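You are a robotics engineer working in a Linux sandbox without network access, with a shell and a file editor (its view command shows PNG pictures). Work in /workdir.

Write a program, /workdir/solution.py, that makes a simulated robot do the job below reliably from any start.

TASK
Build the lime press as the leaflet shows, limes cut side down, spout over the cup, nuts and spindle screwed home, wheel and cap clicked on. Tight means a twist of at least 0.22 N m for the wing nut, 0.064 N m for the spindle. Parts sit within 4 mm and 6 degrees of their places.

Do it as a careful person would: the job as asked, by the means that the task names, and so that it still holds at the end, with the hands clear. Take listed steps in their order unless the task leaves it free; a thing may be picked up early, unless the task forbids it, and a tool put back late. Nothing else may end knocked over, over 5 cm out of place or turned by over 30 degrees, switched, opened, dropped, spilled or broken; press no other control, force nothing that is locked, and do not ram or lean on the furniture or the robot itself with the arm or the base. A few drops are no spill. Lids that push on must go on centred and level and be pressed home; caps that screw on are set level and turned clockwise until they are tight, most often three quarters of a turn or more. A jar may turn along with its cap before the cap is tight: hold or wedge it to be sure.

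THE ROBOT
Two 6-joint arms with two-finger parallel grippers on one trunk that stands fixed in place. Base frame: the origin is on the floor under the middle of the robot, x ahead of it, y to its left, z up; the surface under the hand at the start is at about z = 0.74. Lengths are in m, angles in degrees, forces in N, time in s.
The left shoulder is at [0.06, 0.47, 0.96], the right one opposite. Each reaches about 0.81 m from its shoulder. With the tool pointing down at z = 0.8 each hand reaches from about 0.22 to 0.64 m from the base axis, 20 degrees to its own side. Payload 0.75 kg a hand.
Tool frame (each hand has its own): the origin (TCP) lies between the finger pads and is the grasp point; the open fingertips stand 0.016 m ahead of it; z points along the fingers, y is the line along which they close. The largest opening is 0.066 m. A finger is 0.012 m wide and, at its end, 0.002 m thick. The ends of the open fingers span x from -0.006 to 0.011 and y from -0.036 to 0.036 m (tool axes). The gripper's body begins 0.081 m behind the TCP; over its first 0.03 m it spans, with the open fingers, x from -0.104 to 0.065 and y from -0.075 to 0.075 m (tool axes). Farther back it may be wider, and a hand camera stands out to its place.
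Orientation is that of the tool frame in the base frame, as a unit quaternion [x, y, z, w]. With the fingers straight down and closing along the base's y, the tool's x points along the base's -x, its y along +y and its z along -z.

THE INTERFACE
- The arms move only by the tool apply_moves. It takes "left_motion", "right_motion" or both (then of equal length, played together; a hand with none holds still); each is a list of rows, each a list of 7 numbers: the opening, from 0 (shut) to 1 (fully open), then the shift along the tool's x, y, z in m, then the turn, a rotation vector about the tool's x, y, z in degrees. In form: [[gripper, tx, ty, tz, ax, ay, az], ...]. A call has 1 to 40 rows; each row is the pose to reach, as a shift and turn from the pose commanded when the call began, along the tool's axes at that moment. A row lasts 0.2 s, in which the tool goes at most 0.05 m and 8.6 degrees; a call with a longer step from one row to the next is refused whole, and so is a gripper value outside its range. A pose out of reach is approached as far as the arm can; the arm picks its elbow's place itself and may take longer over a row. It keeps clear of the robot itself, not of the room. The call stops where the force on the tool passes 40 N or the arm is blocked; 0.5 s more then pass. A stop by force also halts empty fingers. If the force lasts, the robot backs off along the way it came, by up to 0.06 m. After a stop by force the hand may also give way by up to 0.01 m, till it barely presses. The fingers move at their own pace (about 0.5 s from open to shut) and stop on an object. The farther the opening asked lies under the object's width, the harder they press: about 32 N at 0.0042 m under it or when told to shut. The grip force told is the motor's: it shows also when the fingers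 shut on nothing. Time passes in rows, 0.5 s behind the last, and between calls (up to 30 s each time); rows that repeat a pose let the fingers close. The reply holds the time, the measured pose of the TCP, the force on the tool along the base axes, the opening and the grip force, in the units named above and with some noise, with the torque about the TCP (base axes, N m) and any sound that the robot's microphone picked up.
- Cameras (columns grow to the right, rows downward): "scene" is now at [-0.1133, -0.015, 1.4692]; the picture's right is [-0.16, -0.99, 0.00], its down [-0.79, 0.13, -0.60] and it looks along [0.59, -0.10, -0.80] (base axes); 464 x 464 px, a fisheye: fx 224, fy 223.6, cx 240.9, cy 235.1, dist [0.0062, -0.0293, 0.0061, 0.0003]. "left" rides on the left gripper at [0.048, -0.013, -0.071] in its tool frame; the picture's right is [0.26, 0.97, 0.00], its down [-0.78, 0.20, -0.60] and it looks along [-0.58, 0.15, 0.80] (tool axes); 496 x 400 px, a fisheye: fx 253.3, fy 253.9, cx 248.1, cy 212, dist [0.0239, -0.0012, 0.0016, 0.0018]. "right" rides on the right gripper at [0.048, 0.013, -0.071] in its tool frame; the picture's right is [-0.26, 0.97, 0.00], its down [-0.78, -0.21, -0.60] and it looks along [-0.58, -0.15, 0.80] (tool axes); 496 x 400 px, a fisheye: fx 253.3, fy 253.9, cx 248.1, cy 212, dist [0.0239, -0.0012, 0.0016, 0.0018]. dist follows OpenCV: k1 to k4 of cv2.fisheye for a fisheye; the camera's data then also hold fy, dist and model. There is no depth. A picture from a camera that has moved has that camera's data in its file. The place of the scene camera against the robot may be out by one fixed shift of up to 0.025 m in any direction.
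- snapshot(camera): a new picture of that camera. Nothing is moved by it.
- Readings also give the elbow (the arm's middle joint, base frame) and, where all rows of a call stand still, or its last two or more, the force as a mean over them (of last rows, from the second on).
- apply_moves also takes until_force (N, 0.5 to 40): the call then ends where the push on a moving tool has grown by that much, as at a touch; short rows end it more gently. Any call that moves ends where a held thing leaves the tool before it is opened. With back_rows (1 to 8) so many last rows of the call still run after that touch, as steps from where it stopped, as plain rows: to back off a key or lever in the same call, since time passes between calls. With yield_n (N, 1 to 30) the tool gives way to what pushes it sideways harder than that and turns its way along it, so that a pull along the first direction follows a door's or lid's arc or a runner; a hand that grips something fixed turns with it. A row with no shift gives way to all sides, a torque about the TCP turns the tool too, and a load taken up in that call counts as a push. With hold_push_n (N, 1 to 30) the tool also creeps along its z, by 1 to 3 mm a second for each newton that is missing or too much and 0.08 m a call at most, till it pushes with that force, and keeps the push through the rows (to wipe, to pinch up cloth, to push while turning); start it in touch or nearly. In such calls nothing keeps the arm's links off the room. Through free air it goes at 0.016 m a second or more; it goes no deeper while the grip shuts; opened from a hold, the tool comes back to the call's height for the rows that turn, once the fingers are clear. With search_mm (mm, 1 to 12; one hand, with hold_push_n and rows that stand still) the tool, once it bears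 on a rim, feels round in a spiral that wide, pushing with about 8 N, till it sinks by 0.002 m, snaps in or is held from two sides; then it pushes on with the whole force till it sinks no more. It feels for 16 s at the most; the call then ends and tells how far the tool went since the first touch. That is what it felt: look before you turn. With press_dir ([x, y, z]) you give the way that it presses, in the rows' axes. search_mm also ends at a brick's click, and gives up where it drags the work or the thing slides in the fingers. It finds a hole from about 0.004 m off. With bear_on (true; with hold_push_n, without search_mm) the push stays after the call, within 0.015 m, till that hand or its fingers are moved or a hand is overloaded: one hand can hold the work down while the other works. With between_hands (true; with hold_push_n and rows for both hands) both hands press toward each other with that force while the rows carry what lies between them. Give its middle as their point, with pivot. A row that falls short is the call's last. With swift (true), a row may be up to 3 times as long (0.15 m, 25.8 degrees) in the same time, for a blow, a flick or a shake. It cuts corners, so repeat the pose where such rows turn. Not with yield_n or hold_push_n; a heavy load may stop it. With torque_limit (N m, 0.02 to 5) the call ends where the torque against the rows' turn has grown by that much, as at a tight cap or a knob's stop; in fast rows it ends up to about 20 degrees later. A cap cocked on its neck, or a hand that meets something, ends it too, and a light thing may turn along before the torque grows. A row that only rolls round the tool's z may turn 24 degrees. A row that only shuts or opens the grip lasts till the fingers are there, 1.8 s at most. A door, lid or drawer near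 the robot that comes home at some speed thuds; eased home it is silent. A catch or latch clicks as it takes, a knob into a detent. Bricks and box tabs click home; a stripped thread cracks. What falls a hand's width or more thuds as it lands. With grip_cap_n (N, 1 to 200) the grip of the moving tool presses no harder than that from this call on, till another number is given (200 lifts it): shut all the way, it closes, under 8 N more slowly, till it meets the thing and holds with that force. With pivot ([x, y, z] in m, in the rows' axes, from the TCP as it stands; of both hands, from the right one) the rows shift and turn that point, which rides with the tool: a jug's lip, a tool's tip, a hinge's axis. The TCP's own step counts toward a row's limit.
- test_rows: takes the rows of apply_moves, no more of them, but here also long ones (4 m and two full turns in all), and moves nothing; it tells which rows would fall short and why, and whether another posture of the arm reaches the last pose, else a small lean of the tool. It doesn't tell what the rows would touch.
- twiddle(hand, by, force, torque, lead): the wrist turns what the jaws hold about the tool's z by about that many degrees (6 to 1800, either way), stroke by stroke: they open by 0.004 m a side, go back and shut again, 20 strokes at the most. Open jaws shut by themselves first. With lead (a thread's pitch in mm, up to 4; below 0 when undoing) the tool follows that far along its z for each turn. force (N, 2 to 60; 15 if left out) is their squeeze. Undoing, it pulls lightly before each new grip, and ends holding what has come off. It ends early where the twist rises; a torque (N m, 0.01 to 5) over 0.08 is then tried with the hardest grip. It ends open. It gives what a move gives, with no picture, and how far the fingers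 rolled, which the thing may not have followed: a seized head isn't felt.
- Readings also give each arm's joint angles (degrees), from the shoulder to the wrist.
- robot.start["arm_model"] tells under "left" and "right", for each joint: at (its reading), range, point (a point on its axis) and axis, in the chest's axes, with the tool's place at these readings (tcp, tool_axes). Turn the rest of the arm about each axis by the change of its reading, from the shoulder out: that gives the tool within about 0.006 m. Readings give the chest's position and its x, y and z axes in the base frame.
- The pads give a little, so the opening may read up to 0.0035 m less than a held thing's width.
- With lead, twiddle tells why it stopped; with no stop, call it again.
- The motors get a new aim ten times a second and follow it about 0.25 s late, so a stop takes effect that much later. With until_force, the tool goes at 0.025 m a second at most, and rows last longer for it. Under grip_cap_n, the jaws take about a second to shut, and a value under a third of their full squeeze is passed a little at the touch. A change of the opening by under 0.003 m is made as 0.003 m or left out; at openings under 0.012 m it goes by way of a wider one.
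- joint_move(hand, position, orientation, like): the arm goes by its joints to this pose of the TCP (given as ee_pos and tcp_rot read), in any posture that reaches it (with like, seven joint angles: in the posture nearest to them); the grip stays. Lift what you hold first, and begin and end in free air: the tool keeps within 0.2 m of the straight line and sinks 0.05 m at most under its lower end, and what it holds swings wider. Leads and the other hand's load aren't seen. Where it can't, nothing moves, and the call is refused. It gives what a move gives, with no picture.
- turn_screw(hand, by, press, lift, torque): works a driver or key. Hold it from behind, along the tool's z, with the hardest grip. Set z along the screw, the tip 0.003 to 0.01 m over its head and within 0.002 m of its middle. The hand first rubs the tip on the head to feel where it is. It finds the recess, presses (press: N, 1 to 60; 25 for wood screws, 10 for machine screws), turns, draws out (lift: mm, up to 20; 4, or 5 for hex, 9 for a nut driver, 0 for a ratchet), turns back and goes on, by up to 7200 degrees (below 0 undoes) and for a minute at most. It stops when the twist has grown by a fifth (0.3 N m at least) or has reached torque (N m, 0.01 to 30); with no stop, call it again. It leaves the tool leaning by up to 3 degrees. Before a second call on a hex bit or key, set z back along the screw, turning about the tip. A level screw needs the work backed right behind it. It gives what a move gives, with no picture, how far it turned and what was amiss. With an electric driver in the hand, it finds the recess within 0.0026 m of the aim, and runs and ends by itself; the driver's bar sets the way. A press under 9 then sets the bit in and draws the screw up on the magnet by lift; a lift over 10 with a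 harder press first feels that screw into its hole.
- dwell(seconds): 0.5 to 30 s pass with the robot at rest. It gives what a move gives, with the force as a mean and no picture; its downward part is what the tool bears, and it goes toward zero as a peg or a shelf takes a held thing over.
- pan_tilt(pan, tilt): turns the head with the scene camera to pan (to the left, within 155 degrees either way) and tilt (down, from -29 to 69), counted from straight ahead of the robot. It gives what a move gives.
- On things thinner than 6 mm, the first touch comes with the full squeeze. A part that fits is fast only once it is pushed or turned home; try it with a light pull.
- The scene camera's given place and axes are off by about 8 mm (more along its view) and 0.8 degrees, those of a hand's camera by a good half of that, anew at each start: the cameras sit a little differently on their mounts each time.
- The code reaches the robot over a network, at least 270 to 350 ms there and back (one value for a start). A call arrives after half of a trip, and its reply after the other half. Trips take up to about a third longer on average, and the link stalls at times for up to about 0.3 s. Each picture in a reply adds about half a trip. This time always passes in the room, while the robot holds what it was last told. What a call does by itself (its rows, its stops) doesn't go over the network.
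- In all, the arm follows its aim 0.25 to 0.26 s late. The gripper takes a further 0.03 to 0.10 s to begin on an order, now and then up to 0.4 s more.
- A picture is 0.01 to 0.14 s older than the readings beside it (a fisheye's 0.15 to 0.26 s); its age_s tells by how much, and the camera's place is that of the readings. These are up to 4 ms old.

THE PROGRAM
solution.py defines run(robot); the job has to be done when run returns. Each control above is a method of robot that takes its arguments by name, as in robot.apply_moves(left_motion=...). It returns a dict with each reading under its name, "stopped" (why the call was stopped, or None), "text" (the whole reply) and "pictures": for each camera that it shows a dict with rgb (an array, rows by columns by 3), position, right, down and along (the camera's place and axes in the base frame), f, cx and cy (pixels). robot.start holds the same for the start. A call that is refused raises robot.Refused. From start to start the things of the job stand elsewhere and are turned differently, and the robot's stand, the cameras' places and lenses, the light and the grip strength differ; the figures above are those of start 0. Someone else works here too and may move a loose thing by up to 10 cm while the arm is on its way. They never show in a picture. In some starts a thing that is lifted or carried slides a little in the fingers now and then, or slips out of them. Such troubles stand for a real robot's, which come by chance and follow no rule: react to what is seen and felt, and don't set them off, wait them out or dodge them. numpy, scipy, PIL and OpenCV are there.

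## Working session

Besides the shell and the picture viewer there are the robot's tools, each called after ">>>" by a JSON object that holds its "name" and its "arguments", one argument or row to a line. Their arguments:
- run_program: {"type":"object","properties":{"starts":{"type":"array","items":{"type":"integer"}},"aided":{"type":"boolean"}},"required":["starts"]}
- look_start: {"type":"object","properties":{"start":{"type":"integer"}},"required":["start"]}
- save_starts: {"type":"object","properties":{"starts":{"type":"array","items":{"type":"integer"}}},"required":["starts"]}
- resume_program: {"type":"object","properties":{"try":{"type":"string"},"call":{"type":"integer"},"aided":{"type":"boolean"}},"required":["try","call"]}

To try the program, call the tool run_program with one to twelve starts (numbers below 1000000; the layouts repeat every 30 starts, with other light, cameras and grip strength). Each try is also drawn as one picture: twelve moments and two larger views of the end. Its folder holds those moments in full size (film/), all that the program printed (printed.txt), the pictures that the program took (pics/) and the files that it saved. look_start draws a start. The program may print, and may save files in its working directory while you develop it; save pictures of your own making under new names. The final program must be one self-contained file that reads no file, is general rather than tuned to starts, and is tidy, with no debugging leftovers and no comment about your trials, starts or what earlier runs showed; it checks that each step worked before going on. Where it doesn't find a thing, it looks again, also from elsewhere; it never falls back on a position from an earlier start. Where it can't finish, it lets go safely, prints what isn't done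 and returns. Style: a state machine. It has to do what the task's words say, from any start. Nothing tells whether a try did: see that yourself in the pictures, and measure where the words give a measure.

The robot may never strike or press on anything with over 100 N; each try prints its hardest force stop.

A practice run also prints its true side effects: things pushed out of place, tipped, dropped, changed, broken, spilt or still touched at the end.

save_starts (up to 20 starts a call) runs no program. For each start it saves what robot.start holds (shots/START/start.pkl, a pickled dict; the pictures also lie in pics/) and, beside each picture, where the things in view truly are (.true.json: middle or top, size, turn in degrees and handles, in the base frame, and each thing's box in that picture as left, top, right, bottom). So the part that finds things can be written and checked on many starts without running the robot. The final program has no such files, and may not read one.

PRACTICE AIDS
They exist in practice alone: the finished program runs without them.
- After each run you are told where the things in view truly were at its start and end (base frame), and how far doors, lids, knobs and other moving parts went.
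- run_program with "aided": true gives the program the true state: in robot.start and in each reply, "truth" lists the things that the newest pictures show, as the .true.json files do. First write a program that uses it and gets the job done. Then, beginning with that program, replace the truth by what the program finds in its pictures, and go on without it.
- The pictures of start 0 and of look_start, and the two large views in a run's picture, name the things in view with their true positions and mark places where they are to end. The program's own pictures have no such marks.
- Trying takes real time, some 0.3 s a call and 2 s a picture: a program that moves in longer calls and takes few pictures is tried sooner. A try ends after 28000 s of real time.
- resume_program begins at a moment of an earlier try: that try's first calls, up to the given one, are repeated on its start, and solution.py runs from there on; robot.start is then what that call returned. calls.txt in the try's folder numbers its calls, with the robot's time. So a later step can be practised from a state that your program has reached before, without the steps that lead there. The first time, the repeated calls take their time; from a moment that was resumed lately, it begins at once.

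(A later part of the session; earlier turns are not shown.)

```bash
cd /workdir; sed -n '20,$p' runs/015_start0/trace.txt | cut -c1-190 | head -150
```

```text
36 71s    r 8  [ 360.  -40. 1020.] err [-2.   0.3  1. ] [-0.1 -0.1  0.1] F [-4.7 -6.1 -0.9] op66.0  
38 76s    r 13  [ 300. -400. 1030.] err [-1.7 -2.1 -2. ] [ 0.2 -0.5  0.1] F [6.1 2.1 1.2] op66.0  
38 76s STATE locate
38 76s [] missing []
38 76s STATE choose
38 76s STATE pick left pan stage w2 lean0
39 111s    l 20  [491.9 321.2 809.1] err [ 2.1 -3.3  1.6] [0.3 0.1 0.1] F [ 0.3 -1.1  3.6] op66.0  
40 111s    fit  pan [40] 0.36 [-0.  -0.2  0.4] [-0.5 -0.6 -0.8] 0.1s
41 114s    l 3  [519.3 333.2 794.1] err [-1.7 -1.   1.5] [ 0.1  0.2 -0.1] F [-9.3  1.5  0.9] op15.6  
42 114s    fit  pan [40, 42] 0.34 [ 0.1 -0.1  0. ] [-0.1 -0.1  0.2] 0.1s
43 116s    l 1  [518.5 334.2 781.1] err [-1.7  1.7 -3.2] [0.1 0.1 0.3] F [ 2.2 -1.4  1.7] op15.6  
44 117s    l 1  [518.5 334.2 781.1] err [-0.   0.3  0.2] [0.  0.1 0. ] F [ 6.9 -2.5 -1.9] op15.6  
45 119s    l 2  [518.5 334.2 770.6] err [1.5 0.7 1.1] [-0.1  0.1 -0.3] F [ 1.8 -0.6  3.2] op15.6  
46 120s    l 1 TOUCH [518.5 334.2 767.6] err [ 0.5  0.9 -0.3] [-0.1 -0.3 -0.1] F [-5.9  1.6  2.4] op15.6  
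47 122s    l open 0.0 -> 2.4 sq32 moved [-0.5  0.5  0. ] 
48 124s    l 4  [518.5 334.2 797.6] err [ 2.7 -1.5  8.1] [ 0.8  0.5 -0. ] F [ 0.1  0.8 -7.4] op2.4  
49 124s    fit HELD pan [49] 0.30 [-0.3  1.3 -0.2] [0.5 1.9 0. ] 0.1s
49 124s STATE put_down left pan stage w2 lean0
50 130s    l 21  [587.6 503.3 794.9] err [ 1.7  2.8 -0.5] [-0.2  0.1  0.4] F [ 2.1 -0.4  0.7] op2.4  
51 130s    fit HELD pan [51] 0.37 [0.1 0.2 0.2] [-1.3 -0.1 -1.1] 0.1s
52 132s    l 3  [589.2 504.  774.5] err [2.9 0.6 3.6] [-0.5  0.6  0.1] F [-9.5 -1.1  1.3] op2.4  
53 134s    l 2 TOUCH [589.2 504.  767. ] err [ 1.  -0.3 -1.3] [-0.1  0.2  0.1] F [-7.5 -0.4  1.2] op2.4  
54 135s    l open 9.4 -> 8.8 sq0 moved [-2.8 -1.  -0. ] 
55 138s    l 5  [591.2 503.4 808.3] err [-2.   0.3  0.7] [ 0.  0. -0.] F [ 2.5 -0.5 -4.2] op8.8  
56 138s    fit  pan [56] 0.40 [-2.1 -1.   1.3] [-0.1  1.1 -0.1] 0.1s
56 138s STATE choose
56 138s STATE drag
57 145s    l 26  [436.4 183.1 965.5] err [-0.7 -0.9 -0.7] [ 0.4 -0.3 -0.7] F [ 0.9 -0.7  3.6] op32.6  
58 145s    fit  base [58] 0.55 [-0.6 -0.4 -0.3] [-0.2  0.2 -0.3] 0.1s
59 151s    r 20  [444.7  -7.7 967. ] err [2.2 0.3 0.7] [ 0.4 -0.1  0.4] F [0.6 1.6 2.8] op33.0  
60 151s    fit  base [60] 0.50 [-0.2  0.1 -0.5] [ 0.4 -0.1  0. ] 0.1s
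61 154s    l 4  [436.4 182.6 916.2] err [-2.6 -0.2 -0.4] [ 0.  -0.1 -0. ] F [ 0.6 -0.9  3.5] op32.6  
62 155s    l 1  [436.4 182.6 916.2] err [-4.4  0.4 -4. ] [ 0.1 -0.4 -0.2] F [ 6.8 -5.8 -3.2] op32.6  
63 157s    l 1  [436.4 182.6 916.2] err [0.9 0.5 1. ] [0.  0.1 0.1] F [ 0.9 -1.   3.2] op32.6  
64 158s    l open 0.0 -> 7.8 sq33 moved [ 0.1 -0.4  0.1] 
65 160s    r 4  [443.6  -7.8 917.6] err [ 2.5 -0.2  0.5] [-0.2  0.3  0. ] F [-1.1 -0.5  1. ] op33.0  
66 162s    r 1  [443.6  -7.8 917.6] err [0.7 1.8 1.4] [-0.1  0.2  0. ] F [ 2.8  2.1 -1.9] op33.0  
67 163s    r 1  [443.6  -7.8 917.6] err [0.1 1.7 1.1] [-0.1  0.1 -0. ] F [ 3.1  3.8 -3.3] op33.0  
68 164s    r 1  [443.6  -7.8 917.6] err [0.4 0.2 0.2] [-0.   0.  -0.1] F [ 0.2  1.1 -4.2] op33.0  
69 166s    r open 0.0 -> 7.5 sq32 moved [-0.  -0.2 -0.2] 
71 176s    l open 30.0 -> 29.6 sq0 moved [-1.2  1.3  1.8] 
72 177s    r open 30.0 -> 29.9 sq0 moved [ 3.4 11.3 -2.7] 
73 179s    l 4  [515.1 274.1 964.1] err [ 4.3 -0.   1.4] [-0.4  0.2  0. ] F [ 0.8 -1.3 -4.9] op29.6  
74 181s    r 4  [398.6 120.5 968. ] err [2.1 1.  2.5] [0.  0.3 0.2] F [-1.2 -1.4  1.3] op29.6  
75 181s    fit  base [75] 0.57 [-1.   0.4  2.1] [-3.1  0.  -4.5] 0.1s
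76 189s    r 26  [ 300. -400. 1030.] err [-0.3  0.1 -0.3] [-0.1 -0.6 -0.2] F [5.8 1.  2.7] op29.6  
76 189s STATE choose
76 189s STATE pick left cup seat w50 lean0
77 197s    l 28  [226.4 -43.1 823.1] err [ 2.7  0.9 -1.4] [-0.1 -0.1 -0.2] F [ 1.4 -2.1  2.5] op65.6  
78 197s    fit  cup [78] 0.50 [-0.3 -0.8  0.3] [ 2.3 -0.2 -0. ] 0.1s
79 199s    l 3  [226.1 -74.7 808.1] err [-0.8 -0.7  2.2] [-0.3  0.2 -0.6] F [-4.5 15.1  1. ] op65.6  
80 199s    fit  cup [78, 80] 0.51 [-0.1  0.2  0.1] [-0.8  0.  -0. ] 0.1s
81 201s    l 1  [226.1 -73.1 795.4] err [ 1.  -1.3  2.8] [-0.4  0.4 -0.5] F [  5.  -17.6  -3.3] op65.6  
82 203s    l 1  [226.1 -73.1 795.4] err [-0.7 -1.1  1.3] [ 0.1 -0.3  0.6] F [  4.8 -17.9  -3.6] op65.6  
83 204s    l 1  [226.1 -73.1 795.4] err [-0.3 -0.8 -0.5] [ 0.3 -0.3  0.4] F [  5.2 -17.4  -3. ] op65.6  
84 206s    l 2  [226.1 -73.1 786.2] err [ 1.1 -0.   0.9] [-0.2  0.4  0.2] F [-3.4 13.7  1.6] op65.6  
85 207s    l 1 TOUCH [226.1 -73.1 783.2] err [-0.3 -2.8 -2. ] [ 0.6 -0.   0. ] F [ 0.3 -2.4  1.4] op65.6  
86 210s    l open 0.0 -> 49.6 sq32 moved [-0.2  0.6  1.9] 
87 212s    l 4  [226.1 -73.1 813.2] err [0.8 3.7 3.1] [-0.5  0.1 -0.3] F [-0.5 -2.4 -4.2] op49.6  
88 212s    fit HELD cup [88] 0.43 [-0.   0.1 -1.6] [-0.8 -0.3  0. ] 0.1s
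88 212s STATE insert left cup seat w50 lean0
89 218s    l 21  [354.7 227.4 823.4] err [-0.2  0.9 -3. ] [ 0.1 -0.9 -0.2] F [ 1.1 -1.4  2.6] op49.6  
90 218s    fit HELD cup [90] 0.52 [ 0.1 -0.3 -0.3] [ 0.8 -0.4  0. ] 0.1s
90 218s    fit  base [90] 0.50 [-0.5  0.3 -1.8] [-0.1  0.   0. ] 0.0s
91 221s    l 4  [371.9 252.5 804.9] err [ 0.2 -0.3  0.6] [ 0.   0.  -0.2] F [-3.8  2.3  1. ] op49.6  
92 221s    fit HELD cup [92] 0.54 [ 0.1  0.  -0.1] [ 0. -0.  0.] 0.1s
92 221s    fit  base [90, 92] 0.47 [-0.  -0.1  0.1] [-0.1 -0.  -0.1] 0.1s
93 223s    l 1  [371.8 252.2 803.7] err [ 0.1 -0.  -0.6] [ 0.1  0.  -0.1] F [-4.2  2.5  1.3] op49.6  
94 224s    l 1  [371.8 252.2 801.2] err [-0.9  0.  -0.4] [ 0.  -0.2  0. ] F [-2.2  2.6  1.9] op49.6  
95 226s    l 1  [371.9 252.2 798.7] err [-0.1  0.4  0.4] [-0.   0.1 -0.1] F [-0.6  0.8  2.1] op49.6  
96 228s    l 3 TOUCH [371.9 252.2 791.7] err [-0.8  0.5 -3.9] [-0.1 -0.   0. ] F [-1.9  2.9 12.5] op49.6  
97 230s    l 2  [371.8 252.2 804.7] err [ 1.3  0.1 -0. ] [-0.2  0.2 -0.2] F [ 2.  -0.4 -6.2] op49.3  
98 230s    fit HELD cup [98] 0.52 [ 0.3 -0.1 -1.4] [ 0.4 -0.4  0. ] 0.1s
98 230s    fit  base [90, 98] 0.47 [ 0.1 -0.1 -0.1] [-0.  0.  0.] 0.1s
99 232s    l 1  [372.1 252.  802.4] err [1.7 0.1 1.3] [0.  0.2 0. ] F [-5.3  4.1  0.8] op49.3  
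100 233s    l 1  [372.1 252.  802.4] err [ 0.4  0.  -0.1] [ 0.1  0.2 -0. ] F [-0.7  1.6 -5.2] op49.3  
101 234s    l 1  [372.1 252.  799.9] err [-2.  -0.  -0.4] [ 0.1 -0.6 -0. ] F [ 1.8 -0.5  2.5] op49.3  
102 236s    l 1  [372.1 252.  797.4] err [-0.6 -0.   0. ] [ 0.1 -0.1 -0. ] F [ 0.8 -0.1  2.7] op49.3  
103 238s    l 3 TOUCH [372.1 252.  790.4] err [-0.9  0.6 -3.6] [ 0.1 -0.2 -0.2] F [-4.   3.3 10.1] op49.3  
104 240s    l 2  [372.1 252.  803.4] err [-1.   0.3 -3.3] [-0.  -0.6  0.2] F [ 2.4 -0.9 -5.2] op49.0  
105 240s    fit HELD cup [105] 0.51 [ 0.3 -0.  -1.2] [ 0.3 -0.5  0. ] 0.1s
105 240s    fit  base [90, 105] 0.47 [-0.1  0.   0.1] [-0.   0.  -0.1] 0.1s
106 242s    l 1  [371.7 252.1 801.1] err [ 1.   0.1 -1. ] [ 0.1 -0.3  0.1] F [-4.3  2.6  0.9] op49.0  
107 243s    l 1  [371.7 252.1 801.1] err [ 0.9 -0.1  0.5] [-0.   0.1 -0.1] F [-5.6  2.6  1.6] op49.0  
108 244s    l 1  [371.7 252.1 801.1] err [ 0.  -0.1  0.5] [-0.   0.1 -0.1] F [-5.6  4.3  0.3] op49.0  
109 246s    l 1  [371.7 252.1 798.6] err [ 1.3 -0.1  0.6] [-0.1  0.4 -0.1] F [ 3.  -1.2  2.3] op49.0  
110 247s    l 1  [371.7 252.1 796.1] err [ 1.5 -0.5  0.4] [0.1 0.3 0.5] F [0.2 0.1 2.4] op49.0  
111 249s    l 3 TOUCH [371.7 252.1 789.1] err [-1.8  0.1 -4. ] [ 0.1 -0.7 -0.1] F [-1.   0.4 12.6] op48.6  
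112 251s    l 2  [372.4 251.6 802. ] err [0.1 0.4 1.4] [-0.1  0.5 -0.1] F [-0.1  0.2 -5.9] op48.6  
113 251s    fit HELD cup [113] 0.51 [ 0.5 -0.1 -0.9] [0.1 0.1 0. ] 0.1s
113 251s    fit  base [90, 113] 0.47 [0. 0. 0.] [-0. -0.  0.] 0.1s
114 253s    l 1  [373.6 251.  800.1] err [-0.6  0.  -0.4] [ 0.1 -0.4 -0.2] F [ 7.1 -3.5 -3.3] op48.6  
115 254s    l 1  [373.6 251.  800.1] err [ 0.5 -0.5  1.3] [-0.   0.1 -0.1] F [-5.7  4.2  0.8] op48.6  
116 256s    l 1  [373.6 251.  800.1] err [0.2 0.1 0.7] [-0.1  0.2  0.1] F [-0.4 -0.3 -5.8] op48.6  
117 257s    l 1  [373.6 251.  800.1] err [-1.  -0.  -1.4] [ 0.  -0.3  0. ] F [ 6.7 -3.9 -3.9] op48.6  
118 259s    l 1  [373.6 251.  800.1] err [ 0.3  0.  -0. ] [ 0.   0.2 -0.4] F [-1.5  1.7  1.5] op48.6  
119 260s    l 1  [373.6 251.  797.6] err [ 1.3  0.  -0.1] [-0.1  0.5 -0.2] F [-1.3  1.7  1.3] op48.6  
120 262s    l 1  [373.6 251.  795.1] err [-0.5  0.2 -1.5] [-0.1  0.   0.1] F [0.1 0.4 4. ] op48.6  
121 264s    l 3 TOUCH [373.7 251.  788.1] err [-0.6  0.9 -3.4] [-0.  -0.2  0.2] F [-1.   1.8 12.6] op48.3  
122 265s    l open 57.5 -> 57.5 sq0 moved [-0.7 -0.2  3. ] 
123 267s    l 3  [375.1 250.8 816.5] err [-2.5 -0.1 -0.7] [ 0.  -0.2  0.2] F [ 0.7 -0.7 -5.5] op57.5  
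123 267s STATE check left cup seat w50 lean0
124 268s    l open 66.0 -> 66.0 sq0 moved [-0.4 -0.  -0.3] 
126 272s    l 8  [394.  274.2 822.5] err [-2.1 -1.  -0.2] [ 0.  -0.5  0.2] F [ 1.8 -0.3  2.7] op66.0  
127 272s    fit  base [125, 127] 0.50 [ 0.  -0.2  0.2] [0.  0.1 0.1] 0.1s
127 272s    fit  cup [125, 127] 0.53 [-0.7  0.5 -3.2] [ 0.6 -0.8  0. ] 0.1s
127 272s CHECK cup [1.  0.2 3.2] [-0.6 -0.8 -0. ] False
127 272s STATE choose
127 272s STATE pick left cup seat w50 lean0
128 276s    l 4  [388.  278.  836.3] err [ 0.9 -1.4  0.6] [ 0.1  0.  -0.1] F [ 8.2 -4.5 -2.9] op66.0  
129 276s    fit  cup [129] 0.59 [ 0.2  0.2 -0.5] [0.3 0.1 0. ] 0.1s
130 278s    l 3  [371.6 253.  821.3] err [ 0.2 -0.2 -0.1] [ 0.1 -0.   0.5] F [-0.5  0.1  2.5] op66.0  
131 278s    fit  cup [129, 131] 0.55 [-0.1 -0.2  0.2] [-0.5 -0.1  0. ] 0.1s
132 280s    l 1  [371.6 252.7 809.3] err [-1.1  0.4  0.6] [ 0.2 -0.   0.1] F [ 1.7 -0.7  3.4] op66.0  
133 282s    l 1  [371.6 252.7 809.3] err [-0.1  0.4  0.5] [-0.3 -0.  -0.1] F [ 7.3 -4.9 -4.6] op66.0  
134 283s    l 2  [371.6 252.7 800.1] err [ 0.   2.2 -2. ] [-0.1 -0.3  0.2] F [ 1.7 -1.3  3.3] op66.0  
135 285s    l 1 TOUCH [371.6 252.7 797.1] err [1.9 0.6 1.9] [-0.1  0.4 -0. ] F [-4.5  2.6  1.3] op66.0  
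136 287s    l open 0.0 -> 48.6 sq32 moved [-0.2 -0.5  0.1] 
137 289s    l 4  [371.6 252.7 827.1] err [ 2.3 -1.5  1.5] [ 0.1  0.  -0.2] F [-0.3  0.8 -6.6] op48.6  
138 289s    fit HELD cup [138] 0.50 [-0.2 -0.1  0.2] [-0.2 -0.  -0. ] 0.1s
138 289s STATE insert left cup seat w50 lean0
139 292s    l 4  [385.6 278.9 823. ] err [ 1.5 -0.3  3.2] [-0.   0.6  0.1] F [-1.   1.2  1.8] op48.6  
140 292s    fit HELD cup [140] 0.46 [ 0.   0.1 -0. ] [-0.5  0.1 -0. ] 0.1s
140 292s    fit  base [140] 0.46 [ 0.2 -0.2 -0.1] [-0.  -0.   0.2] 0.0s
141 294s    l 4  [369.3 253.9 803. ] err [-0.8  0.1 -2.6] [-0.1 -0.   0.4] F [ 1.5 -1.   3.6] op48.6  
142 294s    fit HELD cup [142] 0.53 [ 0.  -0.1  0. ] [ 0.4 -0.1  0. ] 0.1s
142 294s    fit  base [140, 142] 0.45 [-0.1  0.1 -0.2] [0. 0. 0.] 0.1s
143 296s    l 1  [369.6 253.9 802.2] err [-0.   0.   0.3] [ 0.2 -0.2 -0.2] F [ 1.9 -1.3  3. ] op48.6  
144 298s    l 1  [369.6 253.9 799.7] err [-1.1  0.1  0.5] [-0.1 -0.   0.1] F [-5.2  3.8  2.5] op48.6  
145 299s    l 1  [369.6 253.9 797.2] err [-1.8  0.2 -1.6] [ 0.  -0.3 -0.2] F [ 0.8 -1.6  1.8] op48.6  
146 301s    l 3 TOUCH [369.6 253.9 790.2] err [-0.9  0.6 -3.7] [ 0.1 -0.4 -0.3] F [-2.1  1.1 13.3] op48.6  
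147 303s    l 2  [369.6 253.9 803.2] err [1.3 1.  0.5] [ 0.2  0.1 -0.2] F [-0.1 -0.4 -6.2] op48.6  
148 303s    fit HELD cup [148] 0.54 [ 0.  -0.1 -0.9] [ 0.3 -0.5  0. ] 0.1s
148 303s    fit  base [140, 148] 0.46 [ 0.1 -0.1  0.3] [-0.  -0.  -0.1] 0.1s
149 305s    l 1  [369.5 253.6 801. ] err [ 0.5  1.8 -1.2] [ 0.3 -0.  -0.2] F [-6.5  5.3  1.1] op48.6  
150 306s    l 1  [369.5 253.6 801. ] err [-0.9  0.1 -0.7] [-0.2 -0.1  0.2] F [-5.8  3.6  1.8] op48.6  
151 308s    l 1  [369.5 253.6 801. ] err [ 1.5 -0.5  1.5] [ 0.   0.1 -0. ] F [ 1.6 -0.6  3.5] op48.6  
152 309s    l 1  [369.5 253.6 801. ] err [-0.3  0.4 -0.6] [-0.   0.1  0.1] F [-2.2  0.4 -5.8] op48.6  
153 311s    l 1  [369.5 253.6 801. ] err [-1.2 -0.8 -0.6] [-0.1 -0.2 -0. ] F [ 2.9 -2.3 -4.9] op48.6  
154 312s    l 1  [369.5 253.6 798.5] err [-0.3 -0.5  1.8] [-0.1  0.2  0.1] F [ 1.8 -2.   2. ] op48.6  
155 314s    l 1  [369.6 253.6 796. ] err [-0.4  0.6 -0. ] [ 0.1  0.  -0.3] F [ 6.1 -3.7 -2.8] op48.6  
156 316s    l 3 TOUCH [369.6 253.6 789. ] err [-0.9  0.5 -4.4] [ 0.  -0.4 -0.1] F [-1.9  0.7 14. ] op48.6  
157 317s    l 2  [369.5 253.6 802. ] err [-1.3  0.8  1.4] [-0.2  0.3  0.2] F [ 0.3  0.2 -6. ] op48.6  
158 317s    fit HELD cup [158] 0.52 [ 0.  -0.1 -0.5] [ 0.2 -0.4  0. ] 0.1s
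158 317s    fit  base [140, 158] 0.45 [-0.   0.1  0. ] [-0.  0. -0.] 0.1s
159 319s    l 1  [369.  254.1 800.5] err [-1.3 -0.7 -1.7] [ 0.  -0.3 -0. ] F [ 6.9 -3.3 -4.1] op48.6  
160 321s    l 1  [369.  254.1 800.5] err [ 0.4 -0.8  1. ] [ 0.   0.1 -0. ] F [-0.1 -0.6  2.9] op48.6  
161 322s    l 1  [369.  254.1 800.5] err [-0.2 -0.8  0.4] [ 0.1 -0.   0.2] F [ 0.1 -1.1 -6.3] op48.6  
162 324s    l 1  [369.  254.1 800.5] err [-0.2 -0.3 -0.8] [ 0.  -0.1 -0.2] F [ 7.6 -4.7 -5.4] op48.6  
163 325s    l 1  [369.  254.1 800.5] err [-0.2  0.3 -1. ] [ 0.  -0.1 -0.1] F [-3.6  1.   2.3] op48.6  
```

View /workdir/runs/015_start0/film.png

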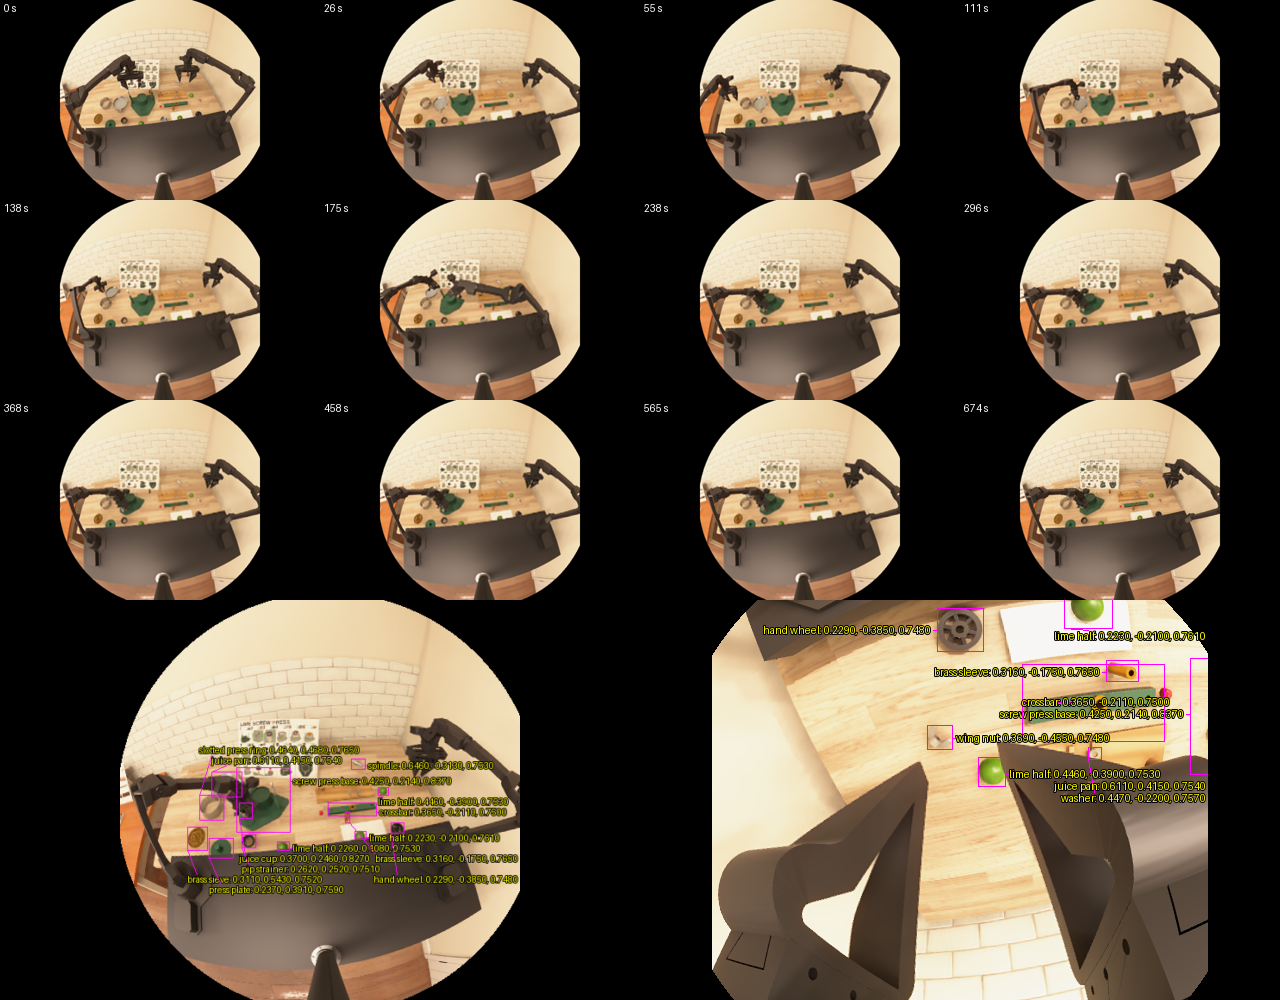

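```bash
cd /workdir && ls && wc -l src/*
```

```text
__pycache__
ba.py
build.py
calall.py
cam.py
crops.py
det.py
detall.sh
dev.py
dry.py
exp
fing.py
fit1.py
mont.py
mos.py
off.py
par.sh
param.py
pics
press.py
prof.py
runs
shots
showdet.py
solution.py
src
start0
tmp
up.py
  119 src/00_head.py
  199 src/10_arm.py
  108 src/15_shapes.py
   83 src/16_parts.py
  135 src/20_view.py
  118 src/30_calib.py
   91 src/40_fit.py
  242 src/50_find.py
   96 src/55_grasps.py
  303 src/60_plan.py
  168 src/70_cell.py
  247 src/80_job.py
 1909 total
```

```bash
cd /workdir && cat src/00_head.py src/10_arm.py
```

```text
"""Builds the lime screw press with two arms and their hand cameras."""
import itertools
from dataclasses import dataclass
from functools import cached_property

import cv2
import numpy as np
from scipy.optimize import linear_sum_assignment
from scipy.spatial.transform import Rotation

MM = 0.001
DEG = np.pi / 180
TABLE = 0.74
X, Y, Z = np.eye(3)


class Failed(Exception):
    """A step did not work out."""


class Lost(Failed):
    """A thing is not where it was thought to be."""

    def __init__(self, thing):
        super().__init__(f"the {thing.name} isn't where it should be")
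        self.thing = thing


# ---------------------------------------------------------------- geometry

def turn(axis, angle):
    """Rotation matrices about an axis; the angle may be an array."""
    angle = np.asarray(angle, float)[..., None, None]
    k = np.cross(np.eye(3), unit(np.asarray(axis, float)))
    return np.eye(3) + np.sin(angle) * k + (1 - np.cos(angle)) * (k @ k)


def pose(place=(0, 0, 0), axes=np.eye(3)):
    place = np.asarray(place, float)
    out = np.zeros(np.broadcast_shapes(place.shape[:-1], axes.shape[:-2]) + (4, 4))
    out[..., :3, :3], out[..., :3, 3], out[..., 3, 3] = axes, place, 1
    return out


def inverse(frame):
    back = np.swapaxes(frame[..., :3, :3], -1, -2)
    return pose(-(back @ frame[..., :3, 3:])[..., 0], back)


def carry(frame, points):
    """Points given in a frame, in the frame's parent."""
    points = np.asarray(points, float)
    moved = np.atleast_2d(points) @ np.swapaxes(frame[..., :3, :3], -1, -2) + frame[..., None, :3, 3]
    return moved[..., 0, :] if points.ndim == 1 else moved


def shifted(frame, by):
    return pose(frame[..., :3, 3] + by, frame[..., :3, :3])


def twist(step):
    """The pose of a shift and a rotation vector."""
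    return pose(step[:3], cv2.Rodrigues(np.array(step[3:], float))[0])


def rotation_vector(axes):
    return Rotation.from_matrix(axes).as_rotvec()


def length(vector):
    return np.linalg.norm(vector, axis=-1)


def unit(vector):
    return vector / (length(vector)[..., None] + 1e-12)


def wrap(angle):
    return (angle + np.pi) % (2 * np.pi) - np.pi


def bearing(vector):
    return np.arctan2(vector[..., 1], vector[..., 0])


def angle_between(a, b):
    return np.arccos(np.clip((unit(a) * unit(b)).sum(-1), -1, 1))


def swung(axes, toward):
    """The axes turned by the least angle that brings their z into a direction."""
    pivot = np.cross(axes[:, 2], unit(toward))
    return turn(pivot, angle_between(axes[:, 2], toward)) @ axes


def pointing_down(yaw=0.0, lean=0.0, roll=0.0):
    """Tool axes with the fingers down, the tips leaning toward the yaw direction."""
    return turn(Z, yaw) @ turn(Y, -np.asarray(lean)) @ turn(X, roll) @ np.diag([-1.0, 1.0, -1.0])


def between(start, end, step=0.025, angle=5 * DEG):
    """Poses along the straight way from start (left out) to end."""
    way = end[:3, 3] - start[:3, 3]
    spin = rotation_vector(start[:3, :3].T @ end[:3, :3])
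    count = int(np.ceil(max(length(way) / step, length(spin) / angle, 1)))
    share = np.arange(1, count + 1)[:, None] / count
    return pose(start[:3, 3] + share * way, start[:3, :3] @ Rotation.from_rotvec(share * spin).as_matrix())


def robust_fit(misses, start, sigma, scale, rounds=3):
    """Gauss-Newton with Cauchy weights; sigma is each unknown's spread about zero."""
    x = np.array(start, float)
    for _ in range(rounds):
        miss = misses(x)
        slope = np.array([(misses(x + step) - miss) / 1e-3 for step in np.diag(sigma * 1e-3)]).T
        weighted = slope.T / (1 + (miss / scale) ** 2)
        normal = weighted @ slope + np.eye(len(x))
        x -= sigma * np.linalg.solve(normal, weighted @ miss + x / sigma)
    return x


# ---------------------------------------------------------------- arms

UPPER_ARM = np.array([0.05955, 0, 0.3])
FOREARM = 0.3
HAND = 0.1997
FULL_OPENING = 0.066
JOINT_LOW = np.array([-120, -100, 22, -130, 6, -170]) * DEG
JOINT_HIGH = np.array([120, 68, 172, 130, 122, 170]) * DEG
WRIST_REACH = 0.585


def chain(shoulder, q):
    """Elbow, wrist, joint axes and tool pose for joint angles q (..., 6)."""
    q = np.moveaxis(np.asarray(q), -1, 0)
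    waist = turn(Z, q[0])
    elbow = shoulder + waist @ turn(Y, q[1]) @ UPPER_ARM
    fore = waist @ turn(Y, q[1] + q[2])
    wrist = elbow + FOREARM * fore[..., 2]
    rolled = fore @ turn(Z, q[3])
    tool = rolled @ turn(Y, q[4]) @ turn(Z, q[5])
    axes = np.stack([waist[..., 2], waist[..., 1], waist[..., 1],
                     fore[..., 2], rolled[..., 1], tool[..., 2]], -2)
    return elbow, wrist, axes, pose(wrist + HAND * tool[..., 2], tool)


def joints_for(shoulder, tool):
    """Joint angles for tool poses, with the elbow up and the wrist bent down; NaN where they are out of reach."""
    wrist = tool[..., :3, 3] - HAND * tool[..., :3, 2] - shoulder
    upper, bend = length(UPPER_ARM), np.arctan2(UPPER_ARM[0], UPPER_ARM[2])
    cosine = (length(wrist) ** 2 - upper ** 2 - FOREARM ** 2) / (2 * upper * FOREARM)
    fold = np.arccos(np.where(np.abs(cosine) <= 1, cosine, np.nan))
    waist = bearing(wrist)
    lift = (np.arctan2(length(wrist[..., :2]), wrist[..., 2]) - bend
            - np.arctan2(FOREARM * np.sin(fold), upper + FOREARM * np.cos(fold)))
    m = np.swapaxes(turn(Z, waist) @ turn(Y, lift + fold + bend), -1, -2) @ tool[..., :3, :3]
    return np.stack([waist, lift, fold + bend, np.arctan2(m[..., 1, 2], m[..., 0, 2]),
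                     np.arccos(np.clip(m[..., 2, 2], -1, 1)), np.arctan2(m[..., 2, 1], -m[..., 2, 0])], -1)


def joint_margin(q):
    """Angle left to the nearest joint limit, the stretched elbow or the straight wrist."""
    return np.nan_to_num(np.minimum(q - JOINT_LOW, JOINT_HIGH - q).min(-1), nan=-1)


def jacobian(shoulder, q):
    elbow, wrist, axes, tool = chain(shoulder, q)
    pivots = np.array([shoulder, shoulder, elbow, wrist, wrist, wrist])
    return np.hstack([np.cross(axes, tool[:3, 3] - pivots), axes]).T


def weight_torques(shoulder, q):
    """Rough torque of the arm's own weight about each joint."""
    elbow, wrist, axes, tool = chain(shoulder, q)
    hand = wrist + 0.1 * tool[..., :3, 2]
    at_wrist = 6.0 * (hand - wrist)
    at_elbow = 6.0 * (hand - elbow) + 4.4 * (wrist - elbow)
    at_shoulder = at_elbow + 17.0 * (elbow - shoulder)
    levers = np.stack([at_shoulder, at_shoulder, at_elbow, at_wrist, at_wrist, at_wrist], -2)
    return (axes * np.cross(levers, -Z)).sum(-1)


class Arm:
    """One arm. Poses are true ones: the motors' offsets and their friction are allowed for."""

    def __init__(self, robot, side):
        self.robot, self.side = robot, side
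        self.sign = 1 if side == "left" else -1
        self.shoulder = np.array(robot.start["chest position"]) + [0.06, 0.47 * self.sign, 0]
        self.reading_signs = np.array([-self.sign, 1, 1, -self.sign, 1, -self.sign])
        self.offset, self.sag = np.zeros(6), np.zeros(6)
        self.take_reading(robot.start)
        picture = robot.start["pictures"][side]
        self.mount = inverse(self.tool) @ given_camera(picture)
        self.aim = self.motor.copy()
        self.wanted = self.motor.copy()
        self.heading = np.zeros(6)
        self.learnt_lag = np.zeros((3, 6))
        self.grip = 1.0

    def take_reading(self, reply):
        """Merges the joint, elbow and tool readings into the motors' angles."""
        self.reply = reply
        read = {name: np.array(reply[f"{self.side}_{name}"])
                for name in ("joint angles", "ee_pos", "tcp_rot", "elbow", "opening", "grip_force", "contact_force")}
        q = np.delete(read["joint angles"], 2) * DEG * self.reading_signs
        elbow, _, axes, tool = chain(self.shoulder, q)
        spin = rotation_vector(Rotation.from_quat(read["tcp_rot"]).as_matrix() @ tool[:3, :3].T)
        elbow_slope = np.cross(axes, elbow - self.shoulder).T * [1, 1, 0, 0, 0, 0]
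        slope = np.vstack([jacobian(self.shoulder, q), elbow_slope, np.eye(6)])
        miss = np.concatenate([read["ee_pos"] - tool[:3, 3], spin, read["elbow"] - elbow, np.zeros(6)])
        noise = np.repeat([0.1 * MM, 0.05 * DEG, 0.2 * MM, 0.04 * DEG, 0.04 * DEG], 3)
        self.motor = q + np.linalg.lstsq(slope / noise[:, None], miss / noise, rcond=None)[0]
        self.opening, self.squeeze = float(read["opening"]), float(read["grip_force"])
        self.force = read["contact_force"]

    def true_angles(self, motor):
        return motor + self.offset + self.sag * weight_torques(self.shoulder, motor)

    def motor_angles(self, q):
        return q - self.offset - self.sag * weight_torques(self.shoulder, q - self.offset)

    def tool_at(self, q):
        return chain(self.shoulder, q)[3]

    @property
    def q(self):
        return self.true_angles(self.motor)

    @property
    def tool(self):
        return self.tool_at(self.q)

    def solve(self, tool):
        return joints_for(self.shoulder, tool)

    def lag(self, motor, heading):
        """How far the joints stay from their aim after moving the given way."""
        load = weight_torques(self.shoulder, motor)
        bias = np.array([0, 0.35 + 0.105 * load[1], 0.12 * load[2], 0, 0, 0])
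        width = np.array([0.15, 0.6 + 0.02 * load[1], 0.3, 0.25, 0.2, 0.2])
        return (bias - heading * width) * DEG + self.learnt_lag[heading.astype(int), np.arange(6)]

    def send(self, aims, **options):
        """Plays motor aims as rows; returns why the robot stopped, or None."""
        tools = self.tool_at(np.array([self.aim, *aims]))
        steps = np.concatenate([between(a, b, 0.048, 8.4 * DEG) for a, b in zip(tools, tools[1:])])
        start = tools[0]
        for first in range(0, len(steps), 40):
            chunk = steps[first:first + 40]
            self.take_reading(self.robot.apply_moves(**{f"{self.side}_motion": self.rows(start, chunk)}, **options))
            start = chunk[-1]
            if self.reply["stopped"]:
                self.lose_aim()
                return self.reply["stopped"]
        self.aim = aims[-1]
        return None

    def rows(self, start, tools):
        steps = inverse(start) @ tools
        turns = rotation_vector(steps[:, :3, :3]) / DEG
        return np.column_stack([np.full(len(steps), self.grip), steps[:, :3, 3], turns]).tolist()

    def lose_aim(self):
        """After a stop the robot aims at about where it is."""
        self.wanted = self.motor.copy()
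        self.heading = np.zeros(6)
        self.aim = self.motor - self.lag(self.motor, self.heading)

    def aims_for(self, path):
        """Motor aims that make the joints pass through the true angles of a path."""
        aims = []
        for motor in self.motor_angles(np.asarray(path)):
            step = motor - self.wanted
            self.heading = np.where(np.abs(step) > 0.02 * DEG, np.sign(step), self.heading)
            self.wanted = motor
            aims.append(motor - self.lag(motor, self.heading))
        return aims

    def follow(self, path, rest=1, free=True, **options):
        """Moves through true joint angles. In free air the lag at the end is learnt."""
        aims = self.aims_for(path)
        stopped = self.send(aims + aims[-1:] * rest, **options)
        if free and rest and not stopped:
            self.learn_lag()
        return stopped

    def learn_lag(self, gain=0.8):
        miss = np.clip(self.motor - self.aim - self.lag(self.motor, self.heading), -0.6 * DEG, 0.6 * DEG)
        self.learnt_lag[self.heading.astype(int), np.arange(6)] += gain * miss
        self.learnt_lag = np.clip(self.learnt_lag, -1.5 * DEG, 1.5 * DEG)
        self.wanted = self.motor.copy()

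    def line(self, goal, step=0.02):
        """True joint angles along the straight way to a tool pose."""
        path = self.solve(between(self.tool_at(self.true_angles(self.wanted)), goal, step))
        if joint_margin(path).min() < -3 * DEG:
            raise Failed(f"the {self.side} arm can't reach")
        return path

    def jump(self, q):
        """Goes by the joints to true angles; afterwards the aim is known exactly."""
        self.wanted = self.motor_angles(q)
        self.heading = np.zeros(6)
        aim = self.wanted - self.lag(self.wanted, self.heading)
        tool = self.tool_at(aim)
        like = np.insert(aim * self.reading_signs / DEG, 2, 0)
        self.take_reading(self.robot.joint_move(
            hand=self.side, position=tool[:3, 3].tolist(),
            orientation=Rotation.from_matrix(tool[:3, :3]).as_quat().tolist(), like=like.tolist()))
        self.aim, self.wanted = aim, self.motor.copy()

    def set_opening(self, width, rest=2, **options):
        self.grip = float(np.clip(width / FULL_OPENING, 0, 1))
        self.send([self.aim] * rest, **options)

    def look(self):
        return View(self.robot.snapshot(camera=self.side)["pictures"][self.side], self)
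```

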